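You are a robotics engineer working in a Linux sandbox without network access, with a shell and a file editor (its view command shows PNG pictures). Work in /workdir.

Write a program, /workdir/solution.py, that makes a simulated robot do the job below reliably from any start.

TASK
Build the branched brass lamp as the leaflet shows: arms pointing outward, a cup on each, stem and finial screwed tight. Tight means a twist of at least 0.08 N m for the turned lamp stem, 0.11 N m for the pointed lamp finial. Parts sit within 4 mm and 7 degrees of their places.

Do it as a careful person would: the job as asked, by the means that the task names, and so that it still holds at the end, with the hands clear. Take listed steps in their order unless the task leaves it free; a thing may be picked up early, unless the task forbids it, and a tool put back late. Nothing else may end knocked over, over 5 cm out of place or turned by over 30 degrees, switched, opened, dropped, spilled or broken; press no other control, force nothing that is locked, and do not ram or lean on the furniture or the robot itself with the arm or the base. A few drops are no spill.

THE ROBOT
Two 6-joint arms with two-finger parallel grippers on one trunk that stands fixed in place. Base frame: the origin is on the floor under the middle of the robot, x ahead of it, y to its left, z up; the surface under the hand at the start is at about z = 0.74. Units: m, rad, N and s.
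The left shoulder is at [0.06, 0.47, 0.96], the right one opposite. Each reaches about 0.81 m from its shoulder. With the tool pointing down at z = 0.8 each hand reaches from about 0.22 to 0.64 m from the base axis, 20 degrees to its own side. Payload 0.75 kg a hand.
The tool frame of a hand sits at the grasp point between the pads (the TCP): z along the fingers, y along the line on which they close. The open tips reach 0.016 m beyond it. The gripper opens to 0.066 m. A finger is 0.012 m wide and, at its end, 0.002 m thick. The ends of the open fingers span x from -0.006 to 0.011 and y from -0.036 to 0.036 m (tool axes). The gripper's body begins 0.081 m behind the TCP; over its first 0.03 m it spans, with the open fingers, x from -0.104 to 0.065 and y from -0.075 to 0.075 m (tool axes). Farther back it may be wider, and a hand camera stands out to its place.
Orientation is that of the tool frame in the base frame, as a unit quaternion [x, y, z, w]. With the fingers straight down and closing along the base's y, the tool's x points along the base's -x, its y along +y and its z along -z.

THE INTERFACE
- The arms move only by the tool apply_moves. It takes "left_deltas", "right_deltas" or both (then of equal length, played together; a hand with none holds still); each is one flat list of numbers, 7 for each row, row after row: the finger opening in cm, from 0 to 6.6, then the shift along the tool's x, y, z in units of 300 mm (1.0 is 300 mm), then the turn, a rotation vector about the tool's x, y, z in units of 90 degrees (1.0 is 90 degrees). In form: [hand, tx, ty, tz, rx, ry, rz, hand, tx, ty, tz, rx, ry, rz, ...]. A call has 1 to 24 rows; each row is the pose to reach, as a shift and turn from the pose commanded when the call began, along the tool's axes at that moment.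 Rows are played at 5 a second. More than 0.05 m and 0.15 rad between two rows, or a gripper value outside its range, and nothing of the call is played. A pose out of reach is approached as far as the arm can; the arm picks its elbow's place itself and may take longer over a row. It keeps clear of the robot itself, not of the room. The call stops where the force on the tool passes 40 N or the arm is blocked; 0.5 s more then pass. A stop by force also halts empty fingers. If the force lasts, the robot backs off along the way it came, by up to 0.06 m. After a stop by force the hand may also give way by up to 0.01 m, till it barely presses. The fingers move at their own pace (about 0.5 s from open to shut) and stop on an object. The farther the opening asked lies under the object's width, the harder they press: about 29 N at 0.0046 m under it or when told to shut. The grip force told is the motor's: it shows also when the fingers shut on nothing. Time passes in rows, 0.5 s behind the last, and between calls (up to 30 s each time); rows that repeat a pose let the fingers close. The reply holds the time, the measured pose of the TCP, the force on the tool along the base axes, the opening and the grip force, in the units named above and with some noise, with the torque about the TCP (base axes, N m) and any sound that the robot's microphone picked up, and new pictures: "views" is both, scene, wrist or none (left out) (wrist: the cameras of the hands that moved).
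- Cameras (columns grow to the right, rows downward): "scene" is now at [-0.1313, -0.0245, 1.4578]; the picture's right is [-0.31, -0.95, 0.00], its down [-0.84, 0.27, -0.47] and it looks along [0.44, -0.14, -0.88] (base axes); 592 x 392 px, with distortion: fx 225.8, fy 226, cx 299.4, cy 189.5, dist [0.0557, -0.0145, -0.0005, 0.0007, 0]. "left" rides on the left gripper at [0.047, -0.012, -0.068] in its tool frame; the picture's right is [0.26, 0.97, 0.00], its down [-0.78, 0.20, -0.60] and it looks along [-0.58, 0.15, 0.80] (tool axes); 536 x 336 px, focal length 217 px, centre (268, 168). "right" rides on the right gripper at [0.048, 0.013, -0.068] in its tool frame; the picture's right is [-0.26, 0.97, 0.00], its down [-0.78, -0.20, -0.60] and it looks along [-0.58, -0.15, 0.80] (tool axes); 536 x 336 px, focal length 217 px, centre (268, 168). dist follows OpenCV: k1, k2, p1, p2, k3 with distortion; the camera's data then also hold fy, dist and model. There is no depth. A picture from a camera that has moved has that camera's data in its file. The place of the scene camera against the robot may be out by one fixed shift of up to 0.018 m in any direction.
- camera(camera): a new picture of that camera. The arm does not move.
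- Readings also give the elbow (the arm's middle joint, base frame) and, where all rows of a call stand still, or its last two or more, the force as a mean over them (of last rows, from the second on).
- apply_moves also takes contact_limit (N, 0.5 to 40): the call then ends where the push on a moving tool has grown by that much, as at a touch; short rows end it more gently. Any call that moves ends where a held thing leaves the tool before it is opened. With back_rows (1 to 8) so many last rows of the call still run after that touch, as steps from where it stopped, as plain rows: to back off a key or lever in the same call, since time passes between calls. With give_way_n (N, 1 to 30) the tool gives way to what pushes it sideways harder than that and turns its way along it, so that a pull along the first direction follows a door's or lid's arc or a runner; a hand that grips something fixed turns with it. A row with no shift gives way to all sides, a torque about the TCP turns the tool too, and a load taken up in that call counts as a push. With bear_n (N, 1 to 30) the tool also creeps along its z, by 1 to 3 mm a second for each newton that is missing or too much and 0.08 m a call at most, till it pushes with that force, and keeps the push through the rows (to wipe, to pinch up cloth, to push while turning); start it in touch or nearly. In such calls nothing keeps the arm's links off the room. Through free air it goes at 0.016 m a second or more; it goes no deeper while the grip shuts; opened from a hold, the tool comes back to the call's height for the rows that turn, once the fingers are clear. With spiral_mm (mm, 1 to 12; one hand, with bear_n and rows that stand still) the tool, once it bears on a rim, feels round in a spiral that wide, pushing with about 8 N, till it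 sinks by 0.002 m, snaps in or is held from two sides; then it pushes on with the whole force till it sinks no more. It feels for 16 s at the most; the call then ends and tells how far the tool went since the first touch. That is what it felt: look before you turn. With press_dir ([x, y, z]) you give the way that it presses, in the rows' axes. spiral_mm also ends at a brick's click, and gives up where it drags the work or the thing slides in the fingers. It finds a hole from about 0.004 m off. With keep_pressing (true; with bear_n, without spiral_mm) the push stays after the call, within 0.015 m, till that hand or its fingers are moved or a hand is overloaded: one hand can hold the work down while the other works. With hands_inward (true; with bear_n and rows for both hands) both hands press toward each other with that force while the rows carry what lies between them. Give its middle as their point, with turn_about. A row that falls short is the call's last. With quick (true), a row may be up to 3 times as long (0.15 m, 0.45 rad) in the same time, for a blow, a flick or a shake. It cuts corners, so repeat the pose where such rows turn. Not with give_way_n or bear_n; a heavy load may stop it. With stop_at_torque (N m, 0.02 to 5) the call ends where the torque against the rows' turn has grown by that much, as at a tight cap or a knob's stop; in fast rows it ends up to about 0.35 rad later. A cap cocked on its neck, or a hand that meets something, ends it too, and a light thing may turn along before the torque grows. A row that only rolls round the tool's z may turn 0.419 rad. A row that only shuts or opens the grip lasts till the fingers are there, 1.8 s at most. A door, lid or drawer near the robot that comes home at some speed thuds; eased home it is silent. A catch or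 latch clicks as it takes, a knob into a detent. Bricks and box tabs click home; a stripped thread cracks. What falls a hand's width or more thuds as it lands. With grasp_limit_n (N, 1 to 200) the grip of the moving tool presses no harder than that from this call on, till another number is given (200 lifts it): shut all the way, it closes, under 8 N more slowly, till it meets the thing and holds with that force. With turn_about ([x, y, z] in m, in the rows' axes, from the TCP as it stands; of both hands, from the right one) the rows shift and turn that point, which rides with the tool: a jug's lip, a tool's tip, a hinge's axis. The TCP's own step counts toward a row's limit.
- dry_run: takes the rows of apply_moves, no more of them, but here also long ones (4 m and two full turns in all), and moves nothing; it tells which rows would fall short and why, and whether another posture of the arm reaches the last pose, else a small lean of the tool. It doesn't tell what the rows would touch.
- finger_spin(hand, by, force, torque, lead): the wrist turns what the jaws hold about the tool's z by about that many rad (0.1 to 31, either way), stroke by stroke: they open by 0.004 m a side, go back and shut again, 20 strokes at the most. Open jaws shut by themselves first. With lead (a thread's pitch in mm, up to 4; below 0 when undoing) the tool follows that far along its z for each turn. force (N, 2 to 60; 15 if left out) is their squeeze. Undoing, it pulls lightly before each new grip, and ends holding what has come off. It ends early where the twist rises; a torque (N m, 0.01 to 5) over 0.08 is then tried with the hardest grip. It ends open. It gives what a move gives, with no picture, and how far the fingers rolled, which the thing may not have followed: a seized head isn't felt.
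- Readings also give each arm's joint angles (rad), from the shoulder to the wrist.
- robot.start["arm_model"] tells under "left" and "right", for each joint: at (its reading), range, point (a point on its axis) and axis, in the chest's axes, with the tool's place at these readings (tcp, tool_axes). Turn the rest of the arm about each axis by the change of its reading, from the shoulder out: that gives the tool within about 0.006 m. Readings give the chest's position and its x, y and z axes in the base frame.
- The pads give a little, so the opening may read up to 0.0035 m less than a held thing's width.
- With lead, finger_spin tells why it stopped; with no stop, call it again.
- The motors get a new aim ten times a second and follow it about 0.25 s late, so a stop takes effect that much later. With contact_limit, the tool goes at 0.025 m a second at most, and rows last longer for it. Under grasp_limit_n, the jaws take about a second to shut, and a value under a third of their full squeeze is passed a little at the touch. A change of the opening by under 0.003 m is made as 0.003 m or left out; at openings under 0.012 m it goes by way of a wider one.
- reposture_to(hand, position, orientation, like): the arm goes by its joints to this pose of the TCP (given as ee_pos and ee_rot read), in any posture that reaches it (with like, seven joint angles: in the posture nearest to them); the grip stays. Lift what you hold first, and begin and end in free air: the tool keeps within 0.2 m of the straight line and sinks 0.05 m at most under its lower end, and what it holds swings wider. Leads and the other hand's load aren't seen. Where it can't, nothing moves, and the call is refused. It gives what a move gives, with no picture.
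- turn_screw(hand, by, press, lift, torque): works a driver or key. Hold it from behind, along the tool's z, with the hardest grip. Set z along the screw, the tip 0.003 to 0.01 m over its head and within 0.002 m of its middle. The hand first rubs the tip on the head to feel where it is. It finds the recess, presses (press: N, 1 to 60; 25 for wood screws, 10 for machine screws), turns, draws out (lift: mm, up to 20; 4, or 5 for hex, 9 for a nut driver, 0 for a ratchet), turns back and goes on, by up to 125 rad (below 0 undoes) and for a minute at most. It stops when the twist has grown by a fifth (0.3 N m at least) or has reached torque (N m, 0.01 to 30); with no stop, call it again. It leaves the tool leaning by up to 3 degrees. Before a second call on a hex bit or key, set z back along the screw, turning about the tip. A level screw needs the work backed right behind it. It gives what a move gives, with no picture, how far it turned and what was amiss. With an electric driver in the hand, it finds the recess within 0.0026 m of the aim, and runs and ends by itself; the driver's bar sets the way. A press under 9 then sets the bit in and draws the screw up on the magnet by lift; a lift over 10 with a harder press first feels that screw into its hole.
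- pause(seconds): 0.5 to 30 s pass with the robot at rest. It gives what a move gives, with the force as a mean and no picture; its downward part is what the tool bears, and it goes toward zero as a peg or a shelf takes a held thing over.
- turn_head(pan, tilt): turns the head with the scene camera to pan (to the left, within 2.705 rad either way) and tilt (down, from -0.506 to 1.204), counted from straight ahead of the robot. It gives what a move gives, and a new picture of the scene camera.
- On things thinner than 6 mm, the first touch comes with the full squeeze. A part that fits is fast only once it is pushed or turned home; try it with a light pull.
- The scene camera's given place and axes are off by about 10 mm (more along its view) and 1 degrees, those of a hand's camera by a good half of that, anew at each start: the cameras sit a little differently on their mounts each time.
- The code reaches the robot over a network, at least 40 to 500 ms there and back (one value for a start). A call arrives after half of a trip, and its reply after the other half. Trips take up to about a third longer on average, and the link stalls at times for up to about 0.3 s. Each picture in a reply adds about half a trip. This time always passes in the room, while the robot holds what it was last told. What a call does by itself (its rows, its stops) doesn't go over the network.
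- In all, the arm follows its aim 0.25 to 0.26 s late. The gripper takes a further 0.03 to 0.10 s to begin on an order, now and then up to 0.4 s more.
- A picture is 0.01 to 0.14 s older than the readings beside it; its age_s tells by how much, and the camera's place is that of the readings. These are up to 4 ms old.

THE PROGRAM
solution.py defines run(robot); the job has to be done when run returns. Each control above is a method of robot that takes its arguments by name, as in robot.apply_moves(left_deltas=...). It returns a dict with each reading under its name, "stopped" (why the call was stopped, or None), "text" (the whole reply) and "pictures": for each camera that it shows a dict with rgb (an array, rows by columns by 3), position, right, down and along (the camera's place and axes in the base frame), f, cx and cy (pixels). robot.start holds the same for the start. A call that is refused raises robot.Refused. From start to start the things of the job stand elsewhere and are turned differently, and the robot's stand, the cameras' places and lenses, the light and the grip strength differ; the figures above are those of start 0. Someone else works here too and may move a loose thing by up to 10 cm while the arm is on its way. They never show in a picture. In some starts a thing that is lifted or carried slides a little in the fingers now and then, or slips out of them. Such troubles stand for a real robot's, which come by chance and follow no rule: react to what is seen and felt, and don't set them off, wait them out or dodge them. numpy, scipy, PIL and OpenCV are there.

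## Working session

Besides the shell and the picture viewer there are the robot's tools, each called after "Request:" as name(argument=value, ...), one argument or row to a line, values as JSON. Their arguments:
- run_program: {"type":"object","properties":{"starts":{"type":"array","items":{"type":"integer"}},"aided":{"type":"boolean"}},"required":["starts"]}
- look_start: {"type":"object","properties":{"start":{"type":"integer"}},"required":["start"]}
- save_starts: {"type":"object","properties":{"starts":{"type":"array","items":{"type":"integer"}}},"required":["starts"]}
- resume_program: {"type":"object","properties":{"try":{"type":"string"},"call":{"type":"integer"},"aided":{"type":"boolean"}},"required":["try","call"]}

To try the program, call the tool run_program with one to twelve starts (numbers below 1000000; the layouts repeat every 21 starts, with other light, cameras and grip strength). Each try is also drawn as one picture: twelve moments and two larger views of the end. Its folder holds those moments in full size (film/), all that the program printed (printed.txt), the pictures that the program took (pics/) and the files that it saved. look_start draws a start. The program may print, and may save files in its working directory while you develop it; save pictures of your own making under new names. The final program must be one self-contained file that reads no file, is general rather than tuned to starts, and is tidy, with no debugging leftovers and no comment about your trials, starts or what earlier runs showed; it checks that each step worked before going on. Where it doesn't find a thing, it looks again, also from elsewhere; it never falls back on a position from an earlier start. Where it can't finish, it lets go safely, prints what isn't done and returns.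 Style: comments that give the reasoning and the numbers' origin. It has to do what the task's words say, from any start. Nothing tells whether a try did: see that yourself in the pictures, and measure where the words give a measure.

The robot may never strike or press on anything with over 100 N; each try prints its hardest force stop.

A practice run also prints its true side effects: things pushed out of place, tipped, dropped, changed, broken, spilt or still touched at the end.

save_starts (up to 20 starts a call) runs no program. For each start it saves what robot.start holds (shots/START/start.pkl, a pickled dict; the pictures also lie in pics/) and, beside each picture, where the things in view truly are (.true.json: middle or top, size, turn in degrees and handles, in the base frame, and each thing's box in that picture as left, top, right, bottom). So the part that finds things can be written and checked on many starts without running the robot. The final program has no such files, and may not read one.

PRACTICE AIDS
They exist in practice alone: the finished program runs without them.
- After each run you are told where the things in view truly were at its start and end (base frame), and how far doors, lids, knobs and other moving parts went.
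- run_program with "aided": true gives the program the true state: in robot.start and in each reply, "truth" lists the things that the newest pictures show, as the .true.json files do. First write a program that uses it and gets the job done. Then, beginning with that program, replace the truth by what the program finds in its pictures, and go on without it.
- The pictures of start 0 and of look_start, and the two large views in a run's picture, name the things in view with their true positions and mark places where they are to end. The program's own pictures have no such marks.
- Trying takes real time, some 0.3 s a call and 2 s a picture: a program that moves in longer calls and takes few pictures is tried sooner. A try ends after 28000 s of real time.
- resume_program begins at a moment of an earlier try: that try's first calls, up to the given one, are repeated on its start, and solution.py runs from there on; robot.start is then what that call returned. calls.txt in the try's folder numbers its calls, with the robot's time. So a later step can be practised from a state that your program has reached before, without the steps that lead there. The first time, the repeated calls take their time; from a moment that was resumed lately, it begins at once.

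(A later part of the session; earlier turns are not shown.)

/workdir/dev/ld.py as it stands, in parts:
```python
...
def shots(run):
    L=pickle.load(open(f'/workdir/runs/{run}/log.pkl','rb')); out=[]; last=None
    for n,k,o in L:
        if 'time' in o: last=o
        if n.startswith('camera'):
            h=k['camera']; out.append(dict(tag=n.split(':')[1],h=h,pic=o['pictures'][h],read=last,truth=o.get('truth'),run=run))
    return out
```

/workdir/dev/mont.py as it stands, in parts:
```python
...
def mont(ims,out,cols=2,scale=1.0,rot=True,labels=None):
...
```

```bash
cd /workdir; cat dev/vis0.py; cat dev/fit0.py; cat dev/ld.py dev/mont.py dev/m_foot.py
```

```text
import numpy as np, cv2
from scipy.spatial.transform import Rotation as Rot
from scipy.ndimage import map_coordinates

def pose(p=(0,0,0),R=np.eye(3)):
    T=np.eye(4); T[:3,:3]=R; T[:3,3]=p; return T
def inv(T):
    return pose(-T[:3,:3].T@T[:3,3],T[:3,:3].T)
def carry(T,X): return X@T[:3,:3].T+T[:3,3]
def twist(d): return pose(d[:3],Rot.from_rotvec(d[3:]).as_matrix())
def untwist(T): return np.r_[T[:3,3],Rot.from_matrix(T[:3,:3]).as_rotvec()]
def unit(v): return v/np.maximum(np.linalg.norm(v,axis=-1,keepdims=True),1e-12)

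class Mesh:
    def __init__(s,*lofts,sharp=30,mute=()):
        V=[];Q=[];E=[];EF=[];nv=nq=0
        for no,rings in enumerate(list(lofts)+list(mute)):
            K,n,_=rings.shape
            k,i=[a.ravel() for a in np.mgrid[:K-1,:n]]; j=(i+1)%n
            V.append(rings.reshape(-1,3)/1000)
            Q.append(nv+np.c_[k*n+i,k*n+j,(k+1)*n+j,(k+1)*n+i])
            if no<len(lofts):
                E.append(nv+np.c_[k*n+j,(k+1)*n+j]); EF.append(nq+np.c_[k*n+i,k*n+j])
                m=k>0
                E.append(nv+np.c_[k*n+i,k*n+j][m]); EF.append(nq+np.c_[(k-1)*n+i,k*n+i][m])
            nv+=K*n; nq+=(K-1)*n
        s.V,s.Q,s.E,s.EF=[np.concatenate(a) for a in (V,Q,E,EF)]
        C=s.V[s.Q]; s.mid=C.mean(1); s.N=unit(np.cross(C[:,2]-C[:,0],C[:,3]-C[:,1]))
        s.sharp=(s.N[s.EF[:,0]]*s.N[s.EF[:,1]]).sum(1)<np.cos(np.radians(sharp))
    def facing(s,eye): return ((eye-s.mid)*s.N).sum(1)>0
    def edges(s,eye,f,gap):
        face=s.facing(eye)[s.EF]; rim=face[:,0]!=face[:,1]
        e=np.flatnonzero(rim|(s.sharp&face.all(1)))
        a,b=s.V[s.E[e,0]],s.V[s.E[e,1]]
        px=f*np.linalg.norm(unit(a-eye)-unit(b-eye),axis=1)
        end=np.cumsum(px); at=np.arange(gap/2,end[-1],gap); k=np.searchsorted(end,at)
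        t=1-(end[k]-at)/px[k]
        return e[k],t,rim[e[k]]
    def points(s,e,t,V=None):
        V=s.V if V is None else V
        a,b=V[s.E[e,0]],V[s.E[e,1]]
        return a+(b-a)*t[:,None],unit(b-a)
    def hides(s,eye,X,slack=0.0012):
        q=s.Q[s.facing(eye)]; tri=s.V[np.r_[q[:,[0,1,2]],q[:,[0,2,3]]]]-eye
        a,b,c=tri[:,0],tri[:,1],tri[:,2]
        n=np.stack([np.cross(b,a),np.cross(c,b),np.cross(a,c)]); vol=(n[0]*c).sum(1)
        ok=vol>1e-14; n=n[:,ok]; vol=vol[ok]
        d=X-eye; L=np.linalg.norm(d,axis=1); d=d/L[:,None]
        w=[d@m.T for m in n]
        return ((w[0]>0)&(w[1]>0)&(w[2]>0)&((w[0]+w[1]+w[2])*(L-slack)[:,None]>vol)).any(1)

def turned(profile,n=48,at=(0,0),turn=0.,wave=None,lobes=0):
    P=np.array(profile,float); a=turn+np.arange(n)*2*np.pi/n
    r=P[:,:1]*np.ones(n)
    if wave is not None: r=r+np.outer(wave,np.cos(lobes*(a-turn)))
    return np.stack([at[0]+r*np.cos(a),at[1]+r*np.sin(a),P[:,1:]*np.ones(n)],-1)
def square(profile,at,turn=0.):
    return turned([(r*2**.5,z) for r,z in profile],4,at,turn+np.pi/4)
def block(x0,x1,y0,y1,z0,z1):
    c=np.array([[x0,y0],[x1,y0],[x1,y1],[x0,y1]],float); m=np.tile(c.mean(0),(4,1))
    return np.array([np.c_[xy,np.full(4,z)] for xy,z in((m,z0),(c,z0),(c,z1),(m,z1))])

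class Picture:
    def __init__(s,pic):
        s.rgb=pic['rgb']; s.f=pic['f']; s.c=np.array([pic['cx'],pic['cy']])-0.5
        U,_,Vt=np.linalg.svd(np.array([pic['right'],pic['down'],pic['along']]).T)
        s.T=pose(pic['position'],U@Vt)
        g=cv2.GaussianBlur(s.rgb.astype(np.float32),(0,0),0.7); x=np.log(g+12); s.soft=g
        s.yellow=2*x[...,1]-x[...,0]-x[...,2]
        s.feat=np.stack([np.sqrt(g.mean(2)+4)/8,s.yellow*1.2,(x[...,2]-x[...,0])*0.6],-1)
        s.free=np.ones(s.rgb.shape[:2],bool)
    def project(s,X): return X[...,:2]/X[...,2:]*s.f+s.c
    def inside(s,uv,m=3):
        H,W=s.free.shape; ok=(uv[:,0]>m)&(uv[:,0]<W-1-m)&(uv[:,1]>m)&(uv[:,1]<H-1-m)
        i=np.rint(uv[ok]).astype(int); ok[ok]=s.free[i[:,1],i[:,0]]; return ok
    def sample(s,img,uv):
        sh=uv.shape[:-1]; u=uv.reshape(sh[0],-1,2).astype(np.float32)
        return cv2.remap(img,u,None,cv2.INTER_LINEAR,borderMode=cv2.BORDER_REPLICATE).reshape(sh+img.shape[2:])
    def seek(s,uv,nrm,reach):
        o=np.arange(-np.ceil(reach)-2,np.ceil(reach)+2.1,0.5); tan=nrm[:,::-1]*[1,-1]
        P=uv[:,None,None]+o[None,:,None,None]*nrm[:,None,None]+np.array([-1,0,1.])[None,None,:,None]*tan[:,None,None]
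        F=s.sample(s.feat,P).mean(2); G=np.linalg.norm(F[:,2:]-F[:,:-2],axis=2); o=o[1:-1]
        peak=(G[:,3:-3]>=G[:,2:-4])&(G[:,3:-3]>G[:,4:-2])
        val=np.minimum(G[:,3:-3],0.15)*peak*np.exp(-0.5*(o[3:-3]/(0.6*reach))**2)
        k=val.argmax(1)+3; i=np.arange(len(k))
        w=np.clip((G[i,k]-0.02)/0.06,0,1)*(val.max(1)>0)
        C=s.sample(s.soft,P).mean(2); D=(C[:,2:]-C[:,:-2])[i[:,None],k[:,None]+np.arange(-3,4)]
        g=(D*unit(D[:,3:4])).sum(2); j=g[:,1:-1].argmax(1)+1
        a,b,c=g[i,j-1],g[i,j],g[i,j+1]
        off=o[k+j-3]+np.clip(0.25*(a-c)/np.minimum(a-2*b+c,-1e-9),-0.5,0.5)
        return np.where(w>0,off,0),w

def outline(pic,scene,gap=3.0):
    """scene: list of (mesh, T camera<-mesh)"""
    out=[]
    for mesh,T in scene:
        eye=inv(T)[:3,3]; e,t,rim=mesh.edges(eye,pic.f,gap)
        X,D=mesh.points(e,t); C=carry(T,X); ok=C[:,2]>0.02
        ok[ok]=pic.inside(pic.project(C[ok]))
        for m2,T2 in scene:
            if ok.any(): I=inv(T2); ok[ok]=~m2.hides(I[:3,3],carry(I,C[ok]))
        C=C[ok]; uv=pic.project(C); tan=unit(pic.project(C+D[ok]@T[:3,:3].T*1e-4)-uv)
        out.append(dict(e=e[ok],t=t[ok],rim=rim[ok],X=X[ok],uv=uv,n=tan[:,::-1]*[1,-1]))
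    return out
def draw(pic,scene,scale=3,crop=True,gap=1.5,pad=15):
    O=outline(pic,scene,gap); uv=np.concatenate([o['uv'] for o in O]); rim=np.concatenate([o['rim'] for o in O])
    im=pic.rgb[...,::-1]; lo=np.zeros(2,int)
    if crop and len(uv):
        lo=np.maximum(uv.min(0).astype(int)-pad,0); hi=uv.max(0).astype(int)+pad; im=im[lo[1]:hi[1],lo[0]:hi[0]]
    if scale<0: scale=-scale/max(im.shape[:2])
    im=cv2.resize(np.ascontiguousarray(im),None,fx=scale,fy=scale,interpolation=cv2.INTER_CUBIC)
    for p,r in zip(uv,rim):
        q=np.rint((p-lo+0.5)*scale-0.5).astype(int); cv2.circle(im,(q[0],q[1]),1,(255,255,0) if r else (255,0,128),-1)
    return im
from ld import *
from scipy.optimize import least_squares
def crop(s,box,scale,step=10):
    im=s['pic']['rgb'][...,::-1]; x0,y0,x1,y1=box
    a=cv2.resize(np.ascontiguousarray(im[y0:y1,x0:x1]),None,fx=scale,fy=scale,interpolation=cv2.INTER_CUBIC)
    for x in range((x0//step+1)*step,x1,step):
        X=int((x-x0+0.5)*scale); cv2.line(a,(X,0),(X,5),(0,255,0),1)
        if x%(2*step)==0: cv2.putText(a,str(x),(X-12,18),0,0.4,(0,255,0),1)
    for y in range((y0//step+1)*step,y1,step):
        Y=int((y-y0+0.5)*scale); cv2.line(a,(0,Y),(5,Y),(0,255,0),1)
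        if y%(2*step)==0: cv2.putText(a,str(y),(7,Y+4),0,0.4,(0,255,0),1)
    return a
def rectify(pic,Tw_cam,origin,ex,ey,rng,ppm):
    """resample the picture on a plane; rng in mm"""
    x0,x1,y0,y1=rng
    xs=np.arange(x0,x1,1/ppm); ys=np.arange(y1,y0,-1/ppm); X,Y=np.meshgrid(xs,ys)
    P=np.array(origin)+X[...,None]*np.array(ex)/1e3+Y[...,None]*np.array(ey)/1e3
    uv=pic.project(carry(inv(Tw_cam),P)).astype(np.float32)
    a=cv2.remap(np.ascontiguousarray(pic.rgb[...,::-1]),uv,None,cv2.INTER_CUBIC)
    for x in range(int(np.ceil(x0/5))*5,int(x1),5):
        u=int((x-x0)*ppm)
        if x%10==0: cv2.putText(a,str(x),(u-8,12),0,0.4,(0,255,0),1)
        for y in range(int(np.ceil(y0/5))*5,int(y1),5):
            v=int((y1-y)*ppm); cv2.circle(a,(u,v),1,(255,128,0) if (x%10 or y%10) else (0,255,0),-1)
    for y in range(int(np.ceil(y0/10))*10,int(y1),10): cv2.putText(a,str(y),(0,int((y1-y)*ppm)+4),0,0.4,(0,255,0),1)
    return a
def darkmask(pic):
    g=cv2.GaussianBlur(pic.rgb.astype(np.float32),(0,0),1); x=np.log(g+12)
    m=((x[...,0]-x[...,2]<0.3)&(g.mean(2)<105))|(g.mean(2)<30)
    m=cv2.morphologyEx(m.astype(np.uint8),cv2.MORPH_OPEN,np.ones((3,3)))
    n,lab,st,_=cv2.connectedComponentsWithStats(m); m=np.isin(lab,[i for i in range(1,n) if st[i,4]>3000])
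    pic.free=cv2.dilate(m.astype(np.uint8),np.ones((7,7)))==0
def shift_search(pic,O,reach):
    uv=np.concatenate([o['uv'] for o in O]); n=np.concatenate([o['n'] for o in O]); w=np.concatenate([np.where(o['rim'],1,0.5) for o in O])
    gx=cv2.Sobel(pic.feat,cv2.CV_32F,1,0)/8; gy=cv2.Sobel(pic.feat,cv2.CV_32F,0,1)/8
    k=np.rint(np.arctan2(n[:,1],n[:,0])/np.pi*12).astype(int)%12
    acc=np.zeros((2*reach+1,)*2,np.float32)
    for b in range(12):
        c,s=np.cos(b*np.pi/12),np.sin(b*np.pi/12)
        G=np.clip(np.linalg.norm(gx*c+gy*s,axis=2)-np.linalg.norm(gy*c-gx*s,axis=2),0,0.06)*pic.free
        G=np.pad(cv2.GaussianBlur(cv2.dilate(G.astype(np.float32),np.ones((3,3))),(0,0),1),reach)
        for (u,v),ww in zip(np.rint(uv[k==b]).astype(int),w[k==b]): acc+=ww*G[v:v+2*reach+1,u:u+2*reach+1]
    i=np.unravel_index(acc.argmax(),acc.shape); return np.array([i[1],i[0]])-reach
def fitcam(pic,scene,T,reaches=(8,6,4,3,2,2),search=0,sig=(0.01,0.06),Tp=None):
    """scene in world; returns world<-camera"""
    if search:
        O=outline(pic,[(m,inv(T)@W) for m,W in scene]); d=shift_search(pic,O,search)
        T=T@twist(np.r_[0,0,0,d[1]/pic.f,-d[0]/pic.f,0])
    Tp=T if Tp is None else Tp
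    for reach in reaches:
        O=outline(pic,[(m,inv(T)@W) for m,W in scene])
        X=np.concatenate([carry(W,o['X']) for o,(m,W) in zip(O,scene)]); uv=np.concatenate([o['uv'] for o in O]); n=np.concatenate([o['n'] for o in O])
        off,w=pic.seek(uv,n,reach); tgt=uv+n*off[:,None]
        res=lambda d: ((pic.project(carry(inv(T@twist(d)),X))-tgt)*n).sum(1)
        r0=res(np.zeros(6)); J=np.array([(res(e*1e-6)-r0)/1e-6 for e in np.eye(6)]).T
        L=np.diag(np.repeat(1/np.array(sig)**2,3)); d=np.zeros(6); e=untwist(inv(Tp)@T)
        for it in range(6):
            ww=w/(1+((r0+J@d)/(0.3*reach))**2)/(reach)**2
            d=-np.linalg.solve(J.T@(J*ww[:,None])+L,J.T@(ww*r0)+L@e)
        T=T@twist(d)
    r=r0+J@d
    return T,(w*(abs(r)<1)).sum()/len(r)
def W(x,y,z,yaw): return pose([x,y,z],B.Rz(np.radians(yaw)))
def fitdims(build,par,free,views,reaches=(3,2,2,2),sig=1.5):
    """build(par)->list of (mesh,W); views: list of [pic,T]"""
    par=dict(par); p0=dict(par)
    for reach in reaches:
        scene=build(par); alt=[build({**par,k:par[k]+0.01}) for k in free]
        nP=len(free); N=nP+6*len(views); Js=[];rs=[];ws=[]
        for i,v in enumerate(views):
            pic,T=v; O=outline(pic,[(m,inv(T)@Wd) for m,Wd in scene],2)
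            pts=lambda sc: np.concatenate([carry(Wd,m.points(o['e'],o['t'])[0]) for o,(m,Wd) in zip(O,sc)])
            X=pts(scene); uv=np.concatenate([o['uv'] for o in O]); n=np.concatenate([o['n'] for o in O])
            off,w=pic.seek(uv,n,reach); tgt=uv+n*off[:,None]
            res=lambda d,X: ((pic.project(carry(inv(T@twist(d)),X))-tgt)*n).sum(1)
            r0=res(np.zeros(6),X); J=np.zeros((len(r0),N))
            J[:,nP+6*i:nP+6*i+6]=np.array([(res(e*1e-6,X)-r0)/1e-6 for e in np.eye(6)]).T
            for j,sc in enumerate(alt): J[:,j]=(res(np.zeros(6),pts(sc))-r0)/0.01
            Js.append(J); rs.append(r0); ws.append(w)
        J=np.vstack(Js); r0=np.concatenate(rs); w=np.concatenate(ws)
        L=np.diag(np.r_[np.full(nP,1/sig**2),np.tile(np.repeat([1/0.005**2,1/0.03**2],3),len(views))]); e=np.r_[[par[k]-p0[k] for k in free],np.zeros(N-nP)]; d=np.zeros(N)
        for it in range(8):
            ww=w/(1+((r0+J@d)/(0.25*reach))**2)/1.0
            H=J.T@(J*ww[:,None])+L; d=-np.linalg.solve(H,J.T@(ww*r0)+L@e)
        for j,k in enumerate(free): par[k]+=d[j]
        for i,v in enumerate(views): v[1]=v[1]@twist(d[nP+6*i:nP+6*i+6])
    sd=np.sqrt(np.diag(np.linalg.inv(H)))
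    print('  '.join(f'{k}={par[k]:.2f}({sd[j]:.2f})' for j,k in enumerate(free)),' inl',(w*(abs(r0+J@d)<0.7)).mean().round(2))
    return par
import pickle, sys, json
sys.path.insert(0,'/workdir/dev')
from mont import *
from vis0 import *
import base as B
def shots(run):
    L=pickle.load(open(f'/workdir/runs/{run}/log.pkl','rb')); out=[]; last=None
    for n,k,o in L:
        if 'time' in o: last=o
        if n.startswith('camera'):
            h=k['camera']; out.append(dict(tag=n.split(':')[1],h=h,pic=o['pictures'][h],read=last,truth=o.get('truth'),run=run))
    return out
import cv2, numpy as np, sys
def mont(ims,out,cols=2,scale=1.0,rot=True,labels=None):
    res=[]
    for k,a in enumerate(ims):
        lab=labels[k] if labels else ''
        if isinstance(a,str):
            lab=lab or a.split('/')[-1]; a=cv2.imread(a)
        if rot: a=a[::-1,::-1]
        a=cv2.resize(np.ascontiguousarray(a),None,fx=scale,fy=scale,interpolation=cv2.INTER_CUBIC)
        if lab: cv2.putText(a,lab,(4,14),0,0.45,(0,255,0),1)
        res.append(a)
    H=max(i.shape[0] for i in res);W=max(i.shape[1] for i in res)
    res=[cv2.copyMakeBorder(i,0,H-i.shape[0],0,W-i.shape[1],0) for i in res]
    while len(res)%cols: res.append(np.zeros_like(res[0]))
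    cv2.imwrite(out,np.vstack([np.hstack(res[r:r+cols]) for r in range(0,len(res),cols)]))
from fit0 import *
S=shots('005_start0'); S=[s for s in S if s['tag']=='foot']
def foot(p):
    L=[turned([(0,0),(p['R'],0),(p['R'],p['h0']),(0,p['h0'])],72),
       turned([(0,p['zb']),(p['rh'],p['zb']),(p['rh'],p['zh']),(0,p['zh'])]),
       turned([(0,70),(p['rs'],70),(p['rs'],p['zs']-1),(p['rs']-1,p['zs']),(0,p['zs'])],24,)]
    for k in range(3):
        a=k*2*np.pi/3; at=p['d']*np.array([np.cos(a),np.sin(a)])
        L.append(square([(0,p['sb']),(p['so'],p['sb']),(p['so'],p['st']),(p['si'],p['st']),(p['si'],p['sb']+3),(0,p['sb']+3)],at,a))
    return [(Mesh(*L,sharp=50,mute=[turned([(0,2),(50,4),(28,24),(10,42),(10,55),(0,55)],24)]),W(0.445,-0.034,0.74,p['yaw']))]
par=dict(R=64,h0=4,zb=53,rh=15,zh=77,rs=4,zs=87,d=22,sb=52,so=7.5,st=76,si=4.5,yaw=14)
if __name__=='__main__':
    V=pickle.load(open('footviews.pkl','rb'))
    V[3][1]=V[3][0].T@inv(V[2][0].T)@V[2][1]
    for v in V: v[1],q=fitcam(v[0],foot(par),v[1],search=10); print(q)
    par=fitdims(foot,par,[k for k in par if k not in('R','yaw')],V,(4,3,3,2,2,2))
    for v in V: v[1],q=fitcam(v[0],foot(par),v[1],search=10); print(q,untwist(inv(v[0].T)@v[1])*[1e3,1e3,1e3,57.3,57.3,57.3])
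    par=fitdims(foot,par,[k for k in par if k not in('R','yaw')],V,(3,2,2,2))
    pickle.dump(V,open('footviews2.pkl','wb'))
    mont([draw(V[i][0],[(m,inv(V[i][1])@w) for m,w in foot(par)],-700,gap=2.5,pad=3) for i in (1,4,9,8)],'/workdir/view/a.png',2,1)
```

```bash
cd /workdir; cat dev/kin0.py; cat dev/t7.py; cat dev/e3.py
```

```text
from fit0 import *
def mount(s):
    h=s['h']; p,R=B.fk(h,B.joints(s['read'],h)); return inv(pose(p,R))@Picture(s['pic']).T
def pred(s,x):
    h=s['h']
    if 'q' not in s: s['q']=B.joints(s['read'],h); s['M']=mount(s)
    return pose(*B.fk(h,s['q']+x[:6]))@s['M']@twist(x[6:12])
def calib(data,verbose=True):
    def res(x):
        r=[x/np.r_[[0.02]*3,[0.05]*3,[0.007]*3,[0.012]*3]]
        for s,T in data:
            off=pose([0,0,0.12]); r.append(untwist(inv(pred(s,x)@off)@T@off)/np.repeat([0.001,0.007],3))
        return np.concatenate(r)
    o=least_squares(res,np.zeros(12),loss='soft_l1',x_scale=0.01); x=o.x
    if verbose: print('dq deg',np.degrees(x[:6]),'mount',x[6:9]*1e3,np.degrees(x[9:])); print(res(x)[12:].reshape(-1,6)*np.repeat([1,0.4],3))
    return x
if __name__=='__main__':
    S=shots('005_start0'); S=[s for s in S if s['tag']=='foot']
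    V=pickle.load(open('footviews2.pkl','rb'))
    X={}
    for h in ('left','right'):
        X[h]=calib([(s,pose([0,0,0.0018])@v[1]) for s,v in zip(S,V) if s['h']==h])
    pickle.dump(X,open('kin0.pkl','wb'))
from m_fing import *
S=shots('004_start0')
M=np.array([[-0.2638,-0.7774,-0.571,0.0371],[0.9646,-0.2146,-0.1535,0.0087],[-0.0032,-0.5913,0.8065,-0.0588],[0,0,0,1]])
def finger(p,w):
    L=[]
    for sg in (1,-1):
        rings=[]
        for z,xa,xb,xc,xd,yi,yo in ((p['zt'],p['a0'],p['b0'],p['a0'],p['b0'],p['i0'],p['i0']+p['t0']),(-20,p['a1'],p['b1'],p['c1'],p['b1'],p['i1'],p['t1'])):
            r=np.array([[xa,yi,z],[xc,yo,z],[xd,yo,z],[xb,yi,z]],float); r[:,1]=(r[:,1]+w*500)*sg
            rings.append(r if sg>0 else r[::-1])
        L.append(np.array([np.tile(rings[1].mean(0),(4,1)),rings[1],rings[0],np.tile(rings[0].mean(0),(4,1))]))
    return L
fp=dict(zt=15.8,a0=7.5,b0=-2.3,i0=0,t0=0.7,a1=16,b1=-12,c1=14,i1=2,t1=16)
def out2(pic,m,T,gap=2):
    o=outline(pic,[(m,inv(T))],gap)[0]; k=o['rim']&(o['X'][:,2]>-0.019); return {a:b[k] for a,b in o.items()}
views=[[Picture(s['pic']),s['read']['right_gripper_width'],0] for s in S[7:12]]; cams=[M]; noms=[mount(S[11])]
def solve(par,free,reaches,views):
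    p0=dict(par)
    for reach in reaches:
        nP=len(free); N=nP+6*len(cams); Js=[];rs=[];ws=[]
        for pic,w,c in views:
            T=cams[c]; m=Mesh(*finger(par,w)); o=out2(pic,m,T); n=o['n']
            off,wt=pic.seek(o['uv'],n,reach); tgt=o['uv']+n*off[:,None]
            res=lambda d,X: ((pic.project(carry(inv(T@twist(d)),X))-tgt)*n).sum(1)
            r0=res(np.zeros(6),o['X']); J=np.zeros((len(r0),N))
            J[:,nP+6*c:nP+6*c+6]=np.array([(res(e*1e-6,o['X'])-r0)/1e-6 for e in np.eye(6)]).T
            for j,k in enumerate(free): J[:,j]=(res(np.zeros(6),Mesh(*finger({**par,k:par[k]+0.01},w)).points(o['e'],o['t'])[0])-r0)/0.01
            Js.append(J); rs.append(r0); ws.append(wt)
        J=np.vstack(Js); r0=np.concatenate(rs); w=np.concatenate(ws)
        L=np.diag(np.r_[np.full(nP,1/3**2),np.tile(np.repeat([1/0.006**2,1/0.01**2],3),len(cams))]); e=np.r_[[par[k]-p0[k] for k in free],np.concatenate([untwist(inv(a)@b) for a,b in zip(noms,cams)])]; d=np.zeros(N)
        for it in range(8):
            ww=w/(1+((r0+J@d)/(0.25*reach))**2)/max(1,reach/3)**2
            H=J.T@(J*ww[:,None])+L; d=-np.linalg.solve(H,J.T@(ww*r0)+L@e)
        for j,k in enumerate(free): par[k]+=d[j]
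        for i in range(len(cams)): cams[i]=cams[i]@twist(d[nP+6*i:nP+6*i+6])
    sd=np.sqrt(np.diag(np.linalg.inv(H)))
    print('  '.join(f'{k}={par[k]:.2f}({sd[j]:.2f})' for j,k in enumerate(free)),' inl',(w*(abs(r0+J@d)<0.7)).mean().round(2))
solve(fp,['a1','b1','c1','i1','t1'],(25,20,15,10,6,4,3),views)
solve(fp,list(fp),(4,3,2,2),views)
for i in range(20):
    s=pickle.load(open(f'/workdir/shots/{i}/start.pkl','rb'))
    for h in ('left','right'):
        pic=Picture(s['pictures'][h]); N=mount(dict(h=h,read=s,pic=s['pictures'][h])); m=Mesh(*finger(fp,0.0659))
        gx=cv2.Sobel(pic.feat,cv2.CV_32F,1,0)/8; gy=cv2.Sobel(pic.feat,cv2.CV_32F,0,1)/8
        dark=cv2.GaussianBlur(((pic.soft[...,0]-pic.soft[...,2]<0.3*pic.soft[...,0]+5)&(pic.soft.mean(2)<120)).astype(np.float32),(0,0),2)
        o=out2(pic,m,N,4); X=o['X']; D=m.points(o['e'],o['t'])[1]
        g=np.mgrid[-14:15:2,-14:15:2,-20:21:2].reshape(3,-1).T/1e3
        C=carry(inv(N),X)[None]-g[:,None]; uv=pic.project(C)
        a=pic.sample(dark,uv+3*o['n'])-pic.sample(dark,uv-3*o['n']); n0=o['n']
        # outward sign from the face normals
        F=m.EF[o['e']]; nn=(m.N[F[:,0]]+m.N[F[:,1]]); ou=pic.project(carry(inv(N),X+nn*1e-4))-o['uv']; sg=np.sign((ou*n0).sum(1))
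        sc=(-a*sg).mean(1); k=sc.argmax()
        cams.append(N@pose(g[k])); noms.append(N); views.append([pic,0.0659,len(cams)-1])
solve(fp,[],(8,6,4,3),views)
solve(fp,list(fp),(4,3,2,2,2),views)
E_=np.array([untwist(inv(a)@b) for a,b in zip(noms,cams)])*[1e3,1e3,1e3,57.3,57.3,57.3]
print(E_[:3]); print('left',E_[1::2].mean(0),E_[1::2].std(0)); print('right',E_[2::2].mean(0),E_[2::2].std(0)); print(abs(E_).max(0))
mont([draw(views[i][0],[(Mesh(*finger(fp,views[i][1])),inv(cams[views[i][2]]))],1.1,crop=False,gap=4) for i in (0,2,4,5,8,11,14,21,28)],'/workdir/view/a.png',3,1)
def run(robot):
    d=Dev(robot)
    try:
        def view(h,target,dist,yaw,pitch,tag):
            p,R=viewpose(h,target,dist,yaw,pitch)
            q=ik(h,p,R)
            if q is None or q[2]<0.45 or abs(q[5])>2.9 or q[4]<0.35 or p[2]<0.785:
                print('skip',tag,yaw,pitch); return
            p0,R0=d.cmd[h]
            if np.linalg.norm(logR(R0.T@R))>0.7 and p0[2]<0.87: d.go(h,p0+[-0.02,0,0.05],R0,quiet=True)
            d.go(h,p,R,tag=tag,hold=1,quiet=True); d.shot(h,tag)
        d.go('left',[0.35,0.35,1.0],DOWN)
        F=[0.445,-0.034,0.80]
        for a in [(0.15,0,0),(0.13,45,-15),(0.12,45,10),(0.115,45,35),(0.13,90,25),(0.15,90,0),(0.12,0,30),(0.14,-30,10),(0.18,-60,0),(0.2,20,10),(0.25,45,20)]:
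            view('right',F,*a,'foot')
        d.go('right',[0.42,-0.25,0.92],DOWN)
        for a in [(0.15,30,25),(0.12,20,35),(0.13,60,15),(0.13,0,20)]:
            view('right',[0.543,-0.225,0.80],*a,'stem')
        for a in [(0.12,30,25),(0.11,0,25),(0.12,60,20)]:
            view('right',[0.538,-0.305,0.78],*a,'finial')
        for a in [(0.12,0,-20),(0.12,60,0),(0.12,30,35),(0.13,120,10)]:
            view('right',[0.441,-0.259,0.756],*a,'dish')
        for a in [(0.26,0,0),(0.26,60,0),(0.26,120,-10)]:
            view('right',[0.483,-0.262,0.75],*a,'tray2')
        d.go('right',[0.35,-0.35,1.0],DOWN)
        for a in [(0.15,-45,10),(0.13,-45,30),(0.2,-20,20),(0.15,-90,20)]:
            view('left',F,*a,'foot')
        d.go('left',[0.42,0.2,0.92],DOWN)
        for a in [(0.26,0,0),(0.26,-60,0),(0.26,-120,-10)]:
            view('left',[0.489,0.195,0.75],*a,'tray1')
        for a in [(0.11,-140,15),(0.11,-105,35),(0.105,-75,35),(0.11,-45,15),(0.11,0,10),(0.11,0,-15),(0.12,45,0)]:
            view('left',[0.526,0.252,0.78],*a,'arm')
        for a in [(0.11,0,-25),(0.11,0,20),(0.11,-45,35),(0.10,-90,45)]:
            view('left',[0.426,0.254,0.765],*a,'cup')
        d.go('left',[0.35,0.35,1.0],DOWN)
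    finally:
        d.save()
```

```bash
cd /workdir; ls start0/pics shots/0 shots/0/pics; cat start0/pics/000_scene.json; cat shots/0/pics/*scene.true.json; cat runs/005_start0/printed.txt | tail -40
```

```text
shots/0:
pics
start.pkl

shots/0/pics:
000_left.json
000_left.png
000_left.true.json
000_right.json
000_right.png
000_right.true.json
000_scene.json
000_scene.png
000_scene.true.json

start0/pics:
000_left.json
000_left.png
000_right.json
000_right.png
000_scene.json
000_scene.png
{"position": [-0.1313, -0.0245, 1.4578], "right": [-0.3077, -0.9515, 0.0], "down": [-0.8418, 0.2722, -0.4661], "along": [0.4435, -0.1434, -0.8847], "f": 225.8, "cx": 299.4, "cy": 189.5, "fy": 226.0, "dist": [0.0557, -0.0145, -0.0005, 0.0007, 0], "model": "radial", "age_s": 0.042}{"time_s": 0.0, "things": [{"name": "brass lamp foot", "centre": [0.445, -0.034, 0.783], "size": [0.128, 0.128, 0.087], "yaw": -77.0, "tilt": 0, "foot_top_z": [0.74, 0.827], "box": [243, 129, 276, 161]}, {"name": "curved lamp arm", "centre": [0.526, 0.252, 0.773], "size": [0.083, 0.026, 0.049], "yaw": 3.0, "tilt": 0, "foot_top_z": [0.748, 0.797], "box": [171, 133, 181, 153]}, {"name": "small lamp cup", "centre": [0.426, 0.254, 0.76], "size": [0.049, 0.049, 0.03], "yaw": -87.0, "tilt": 0, "foot_top_z": [0.745, 0.775], "box": [172, 159, 187, 173]}, {"name": "curved lamp arm", "centre": [0.529, 0.197, 0.773], "size": [0.083, 0.026, 0.049], "yaw": 3.0, "tilt": 0, "foot_top_z": [0.748, 0.797], "box": [186, 129, 197, 150]}, {"name": "small lamp cup", "centre": [0.429, 0.192, 0.76], "size": [0.049, 0.049, 0.03], "yaw": -87.0, "tilt": 0, "foot_top_z": [0.745, 0.775], "box": [189, 154, 204, 168]}, {"name": "curved lamp arm", "centre": [0.531, 0.142, 0.773], "size": [0.083, 0.026, 0.049], "yaw": 3.0, "tilt": 0, "foot_top_z":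 [0.748, 0.797], "box": [201, 125, 212, 146]}, {"name": "small lamp cup", "centre": [0.432, 0.131, 0.76], "size": [0.049, 0.049, 0.03], "yaw": -87.0, "tilt": 0, "foot_top_z": [0.745, 0.775], "box": [208, 150, 222, 164]}, {"name": "five-spout lamp dish", "centre": [0.441, -0.259, 0.756], "size": [0.086, 0.086, 0.022], "yaw": -94.0, "tilt": 0, "foot_top_z": [0.745, 0.767], "box": [304, 125, 325, 141]}, {"name": "turned lamp stem", "centre": [0.543, -0.225, 0.795], "size": [0.025, 0.025, 0.1], "yaw": -94.0, "tilt": 0, "foot_top_z": [0.745, 0.845], "box": [295, 98, 302, 121]}, {"name": "pointed lamp finial", "centre": [0.538, -0.305, 0.772], "size": [0.023, 0.023, 0.054], "yaw": -94.0, "tilt": 0, "foot_top_z": [0.745, 0.799], "box": [314, 105, 320, 117]}, {"name": "lamp arm tray", "centre": [0.489, 0.195, 0.753], "size": [0.2, 0.22, 0.027], "yaw": -87.0, "tilt": 0, "foot_top_z": [0.74, 0.767], "box": [165, 124, 230, 184]}, {"name": "lamp stem tray", "centre": [0.483, -0.262, 0.748], "size": [0.17, 0.22, 0.016], "yaw": -94.0, "tilt": 0, "foot_top_z": [0.74, 0.756], "box": [286, 104, 338, 152]}]} left t 1.9 err mm [-0.1 -1.7 -2.9] deg [0.  0.7 0.2] F [5.7, -2.3, 1.8] T [0.13, 0.13, 0.05] w 0.0659 None
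skip foot 45 -15
skip foot 45 35
skip foot -60 0
 right t 32.6 err mm [-1.7 -2.  -1.5] deg [0.5 0.  0.3] F [-5.3, -3.6, -0.4] T [0.03, -0.15, 0.03] w 0.0659 None
skip stem 20 35
skip finial 30 25
skip dish 60 0
skip dish 30 35
 right t 76.3 err mm [ 2.4 -1.2 -2.6] deg [0.5 0.5 0.3] F [5.6, 1.4, 0.5] T [-0.01, -0.18, 0.01] w 0.0659 None
 left t 92.4 err mm [ 0.2 -3.8 -5.9] deg [ 0.1  0.6 -0.3] F [5.9, -5.3, -1.2] T [-0.11, -0.09, -0.01] w 0.0659 None
skip cup 0 20
skip cup -45 35
skip cup -90 45
 left t 130.4 err mm [ 3.3 -4.6 -1.3] deg [-0.6  0.5 -0.2] F [5.6, -2.6, 0.2] T [-0.13, -0.13, -0.01] w 0.0659 None
```

View /workdir/runs/005_start0/film.png

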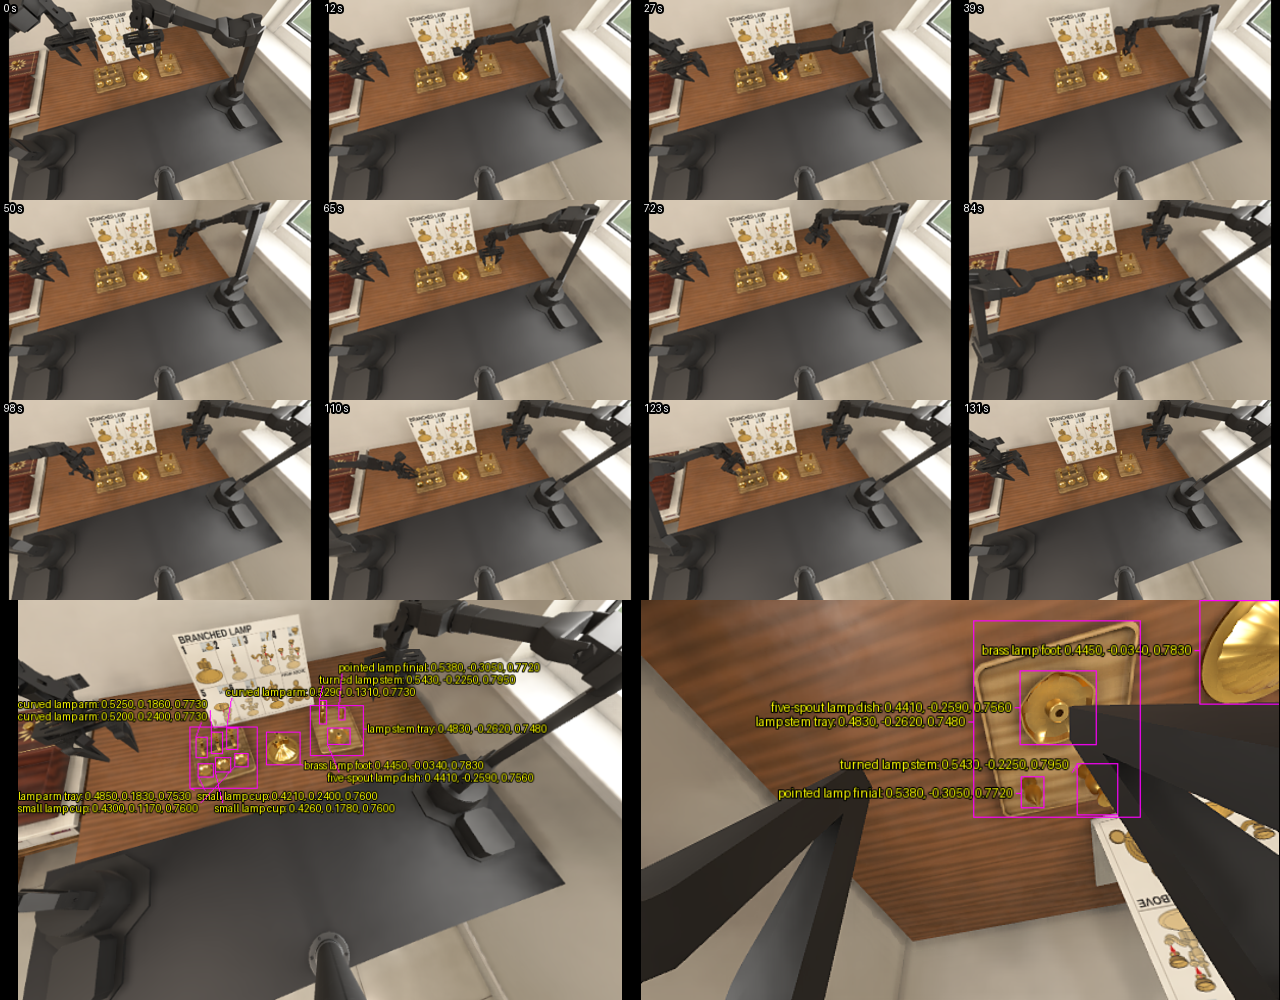

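```bash
cd /workdir; python3 - <<'E'
import json,numpy as np
for i in range(20):
    T={}
    for c in ('scene','left','right'):
        for t in json.load(open(f'shots/{i}/pics/000_{c}.true.json'))['things']:
            T[(t['name'],tuple(t['centre']))]=t
    def g(n): return [t for (k,_),t in T.items() if n in k]
    def f(t): return '(%.2f,%.2f,%d)'%(t['centre'][0],t['centre'][1],t['yaw'])
    print(i,'foot',*map(f,g('foot')),'atray',*map(f,g('arm tray')),'stray',*map(f,g('stem tray')),'stem',*map(f,g('turned')),'fin',*map(f,g('finial')),'dish',*map(f,g('dish')), 'arms',len(g('curved')),'cups',len(g('cup')), set(k for k,_ in T if 'lamp' not in k))
    print('      sizes',{t['name'].split()[-1]:t['size'] for t in T.values()})
E
ls runs/002_start0/pics | head -50
```

```text
0 foot (0.45,-0.03,-77) atray (0.49,0.20,-87) stray (0.48,-0.26,-94) stem (0.54,-0.23,-94) fin (0.54,-0.30,-94) dish (0.44,-0.26,-94) arms 3 cups 3 set()
      sizes {'foot': [0.128, 0.128, 0.087], 'arm': [0.083, 0.026, 0.049], 'cup': [0.049, 0.049, 0.03], 'dish': [0.086, 0.086, 0.022], 'stem': [0.025, 0.025, 0.1], 'finial': [0.023, 0.023, 0.054], 'tray': [0.17, 0.22, 0.016]}
1 foot (0.44,-0.23,-107) atray (0.49,0.01,-95) stray (0.49,-0.42,-90) stem (0.55,-0.38,-90) fin (0.55,-0.46,-90) dish (0.45,-0.42,-90) arms 3 cups 3 set()
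      sizes {'foot': [0.128, 0.128, 0.087], 'arm': [0.083, 0.026, 0.049], 'cup': [0.049, 0.049, 0.03], 'dish': [0.086, 0.086, 0.022], 'stem': [0.025, 0.025, 0.1], 'finial': [0.023, 0.023, 0.054], 'tray': [0.17, 0.22, 0.016]}
2 foot (0.50,-0.02,-114) atray (0.54,0.22,-95) stray stem (0.57,-0.19,-71) fin (0.60,-0.27,-71) dish (0.49,-0.26,-71) arms 3 cups 3 set()
      sizes {'foot': [0.128, 0.128, 0.087], 'arm': [0.083, 0.026, 0.049], 'cup': [0.049, 0.049, 0.03], 'dish': [0.086, 0.086, 0.022], 'stem': [0.025, 0.025, 0.1], 'finial': [0.023, 0.023, 0.054], 'tray': [0.2, 0.22, 0.027]}
3 foot (0.54,-0.05,-106) atray (0.54,0.20,-84) stray (0.55,-0.24,-92) stem (0.61,-0.20,-92) fin (0.60,-0.28,-92) dish (0.50,-0.24,-92) arms 3 cups 3 set()
      sizes {'foot': [0.128, 0.128, 0.087], 'arm': [0.083, 0.026, 0.049], 'cup': [0.049, 0.049, 0.03], 'dish': [0.086, 0.086, 0.022], 'stem': [0.025, 0.025, 0.1], 'finial': [0.023, 0.023, 0.054], 'tray': [0.2, 0.22, 0.027], 'leaflet': [0.42, 0.193, 0.265]}
4 foot (0.47,-0.18,-77) atray (0.48,0.07,-86) stray (0.49,-0.41,-91) stem (0.55,-0.37,-91) fin (0.55,-0.45,-91) dish (0.45,-0.41,-91) arms 3 cups 3 set()
      sizes {'foot': [0.128, 0.128, 0.087], 'arm': [0.083, 0.026, 0.049], 'cup': [0.049, 0.049, 0.03], 'dish': [0.086, 0.086, 0.022], 'stem': [0.025, 0.025, 0.1], 'finial': [0.023, 0.023, 0.054], 'tray': [0.17, 0.22, 0.016], 'leaflet': [0.42, 0.193, 0.265]}
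5 foot (0.45,-0.22,-69) atray (0.49,0.00,-100) stray (0.48,-0.45,-66) stem (0.52,-0.39,-66) fin (0.55,-0.46,-66) dish (0.44,-0.47,-66) arms 3 cups 3 set()
      sizes {'foot': [0.128, 0.128, 0.087], 'arm': [0.083, 0.026, 0.049], 'cup': [0.049, 0.049, 0.03], 'dish': [0.086, 0.086, 0.022], 'stem': [0.025, 0.025, 0.1], 'finial': [0.023, 0.023, 0.054], 'tray': [0.17, 0.22, 0.016], 'leaflet': [0.42, 0.193, 0.265]}
6 foot (0.47,-0.18,-81) atray (0.48,0.07,-82) stray (0.49,-0.38,-89) stem (0.55,-0.34,-89) fin (0.55,-0.42,-89) dish (0.45,-0.38,-89) arms 3 cups 3 set()
      sizes {'foot': [0.128, 0.128, 0.087], 'arm': [0.083, 0.026, 0.049], 'cup': [0.049, 0.049, 0.03], 'dish': [0.086, 0.086, 0.022], 'stem': [0.025, 0.025, 0.1], 'finial': [0.023, 0.023, 0.054], 'tray': [0.2, 0.22, 0.027], 'leaflet': [0.42, 0.193, 0.265]}
7 foot (0.53,-0.14,-56) atray (0.53,0.13,-88) stray (0.53,-0.36,-89) stem (0.59,-0.32,-89) fin (0.59,-0.40,-89) dish (0.49,-0.36,-89) arms 3 cups 3 set()
      sizes {'foot': [0.128, 0.128, 0.087], 'arm': [0.083, 0.026, 0.049], 'cup': [0.049, 0.049, 0.03], 'dish': [0.086, 0.086, 0.022], 'stem': [0.025, 0.025, 0.1], 'finial': [0.023, 0.023, 0.054], 'tray': [0.17, 0.22, 0.016]}
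8 foot (0.53,-0.04,-79) atray (0.53,0.16,-92) stray (0.54,-0.28,-79) stem (0.59,-0.23,-79) fin (0.60,-0.30,-79) dish (0.50,-0.28,-79) arms 3 cups 3 set()
      sizes {'foot': [0.128, 0.128, 0.087], 'arm': [0.083, 0.026, 0.049], 'cup': [0.049, 0.049, 0.03], 'dish': [0.086, 0.086, 0.022], 'stem': [0.025, 0.025, 0.1], 'finial': [0.023, 0.023, 0.054], 'tray': [0.2, 0.22, 0.027]}
9 foot (0.50,-0.01,-110) atray (0.53,0.21,-81) stray stem (0.59,-0.21,-90) fin (0.59,-0.29,-90) dish (0.49,-0.26,-90) arms 3 cups 3 set()
      sizes {'foot': [0.128, 0.128, 0.087], 'arm': [0.083, 0.026, 0.049], 'cup': [0.049, 0.049, 0.03], 'dish': [0.086, 0.086, 0.022], 'stem': [0.025, 0.025, 0.1], 'finial': [0.023, 0.023, 0.054], 'tray': [0.2, 0.22, 0.027]}
10 foot (0.50,-0.13,-120) atray (0.53,0.11,-94) stray (0.54,-0.37,-95) stem (0.60,-0.33,-95) fin (0.59,-0.41,-95) dish (0.49,-0.36,-95) arms 3 cups 3 set()
      sizes {'foot': [0.128, 0.128, 0.087], 'arm': [0.083, 0.026, 0.049], 'cup': [0.049, 0.049, 0.03], 'dish': [0.086, 0.086, 0.022], 'stem': [0.025, 0.025, 0.1], 'finial': [0.023, 0.023, 0.054], 'tray': [0.17, 0.22, 0.016]}
11 foot (0.51,-0.05,-74) atray (0.54,0.17,-93) stray (0.54,-0.30,-97) stem (0.60,-0.27,-97) fin (0.59,-0.35,-97) dish (0.50,-0.30,-97) arms 3 cups 3 set()
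      sizes {'foot': [0.128, 0.128, 0.087], 'arm': [0.083, 0.026, 0.049], 'cup': [0.049, 0.049, 0.03], 'dish': [0.086, 0.086, 0.022], 'stem': [0.025, 0.025, 0.1], 'finial': [0.023, 0.023, 0.054], 'tray': [0.17, 0.22, 0.016]}
12 foot (0.51,-0.03,-82) atray (0.53,0.23,-82) stray (0.54,-0.22,-91) stem (0.59,-0.18,-91) fin (0.59,-0.26,-91) dish (0.49,-0.22,-91) arms 3 cups 3 set()
      sizes {'foot': [0.128, 0.128, 0.087], 'arm': [0.083, 0.026, 0.049], 'cup': [0.049, 0.049, 0.03], 'dish': [0.086, 0.086, 0.022], 'stem': [0.025, 0.025, 0.1], 'finial': [0.023, 0.023, 0.054], 'tray': [0.17, 0.22, 0.016]}
13 foot (0.53,-0.15,-82) atray (0.54,0.05,-97) stray (0.54,-0.41,-90) stem (0.59,-0.37,-90) fin (0.59,-0.45,-90) dish (0.49,-0.41,-90) arms 3 cups 3 set()
      sizes {'foot': [0.128, 0.128, 0.087], 'arm': [0.083, 0.026, 0.049], 'cup': [0.049, 0.049, 0.03], 'dish': [0.086, 0.086, 0.022], 'stem': [0.025, 0.025, 0.1], 'finial': [0.023, 0.023, 0.054], 'tray': [0.17, 0.22, 0.016], 'leaflet': [0.42, 0.193, 0.265]}
14 foot (0.53,-0.01,-85) atray (0.53,0.22,-87) stray (0.54,-0.24,-96) stem (0.60,-0.21,-96) fin (0.59,-0.29,-96) dish (0.50,-0.24,-96) arms 3 cups 3 set()
      sizes {'foot': [0.128, 0.128, 0.087], 'arm': [0.083, 0.026, 0.049], 'cup': [0.049, 0.049, 0.03], 'dish': [0.086, 0.086, 0.022], 'stem': [0.025, 0.025, 0.1], 'finial': [0.023, 0.023, 0.054], 'tray': [0.17, 0.22, 0.016]}
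15 foot (0.50,-0.03,-70) atray (0.54,0.22,-90) stray stem (0.59,-0.20,-84) fin (0.60,-0.28,-84) dish (0.50,-0.25,-84) arms 3 cups 3 set()
      sizes {'foot': [0.128, 0.128, 0.087], 'arm': [0.083, 0.026, 0.049], 'cup': [0.049, 0.049, 0.03], 'dish': [0.086, 0.086, 0.022], 'stem': [0.025, 0.025, 0.1], 'finial': [0.023, 0.023, 0.054], 'tray': [0.2, 0.22, 0.027]}
16 foot (0.46,-0.15,-88) atray (0.48,0.04,-88) stray (0.50,-0.38,-96) stem (0.56,-0.34,-96) fin (0.55,-0.42,-96) dish (0.45,-0.37,-96) arms 3 cups 3 set()
      sizes {'foot': [0.128, 0.128, 0.087], 'arm': [0.083, 0.026, 0.049], 'cup': [0.049, 0.049, 0.03], 'dish': [0.086, 0.086, 0.022], 'stem': [0.025, 0.025, 0.1], 'finial': [0.023, 0.023, 0.054], 'tray': [0.17, 0.22, 0.016], 'leaflet': [0.42, 0.193, 0.265]}
17 foot (0.46,-0.02,-100) atray (0.48,0.22,-90) stray (0.49,-0.27,-90) stem (0.54,-0.23,-90) fin (0.54,-0.31,-90) dish (0.44,-0.27,-90) arms 3 cups 3 set()
      sizes {'foot': [0.128, 0.128, 0.087], 'arm': [0.083, 0.026, 0.049], 'cup': [0.049, 0.049, 0.03], 'dish': [0.086, 0.086, 0.022], 'stem': [0.025, 0.025, 0.1], 'finial': [0.023, 0.023, 0.054], 'tray': [0.17, 0.22, 0.016], 'leaflet': [0.42, 0.193, 0.265]}
18 foot (0.51,-0.17,-69) atray stray (0.54,-0.38,-85) stem (0.60,-0.34,-85) fin (0.60,-0.42,-85) dish (0.50,-0.39,-85) arms 3 cups 3 {'rosewood cloth box'}
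      sizes {'foot': [0.128, 0.128, 0.087], 'arm': [0.083, 0.026, 0.049], 'cup': [0.049, 0.049, 0.03], 'dish': [0.086, 0.086, 0.022], 'stem': [0.025, 0.025, 0.1], 'finial': [0.023, 0.023, 0.054], 'tray': [0.17, 0.22, 0.016], 'box': [0.244, 0.244, 0.056]}
19 foot (0.45,-0.15,-108) atray (0.48,0.07,-90) stray stem (0.54,-0.33,-81) fin (0.56,-0.41,-81) dish (0.45,-0.39,-81) arms 3 cups 3 set()
      sizes {'foot': [0.128, 0.128, 0.087], 'arm': [0.083, 0.026, 0.049], 'cup': [0.049, 0.049, 0.03], 'dish': [0.086, 0.086, 0.022], 'stem': [0.025, 0.025, 0.1], 'finial': [0.023, 0.023, 0.054], 'tray': [0.2, 0.22, 0.027]}
000_left.json
000_left.png
000_right.json
000_right.png
000_scene.json
000_scene.png
005_right.json
005_right.png
008_right.json
008_right.png
012_right.json
012_right.png
015_right.json
015_right.png
019_right.json
019_right.png
023_right.json
023_right.png
026_right.json
026_right.png
030_right.json
030_right.png
033_right.json
033_right.png
037_right.json
037_right.png
042_left.json
042_left.png
045_left.json
045_left.png
049_left.json
049_left.png
053_left.json
053_left.png
056_left.json
056_left.png
060_left.json
060_left.png
```

```bash
cd /workdir/dev; python3 - <<'E'
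from ld import *
S=shots('005_start0')
mont([S[i]['pic']['rgb'][...,::-1] for i in (2,8,9,11,13,14,25,26,27,28,29,32)],'/workdir/view/a.png',3,1.0,labels=[str(i) for i in (2,8,9,11,13,14,25,26,27,28,29,32)])
E
```

```text
(no output)
```

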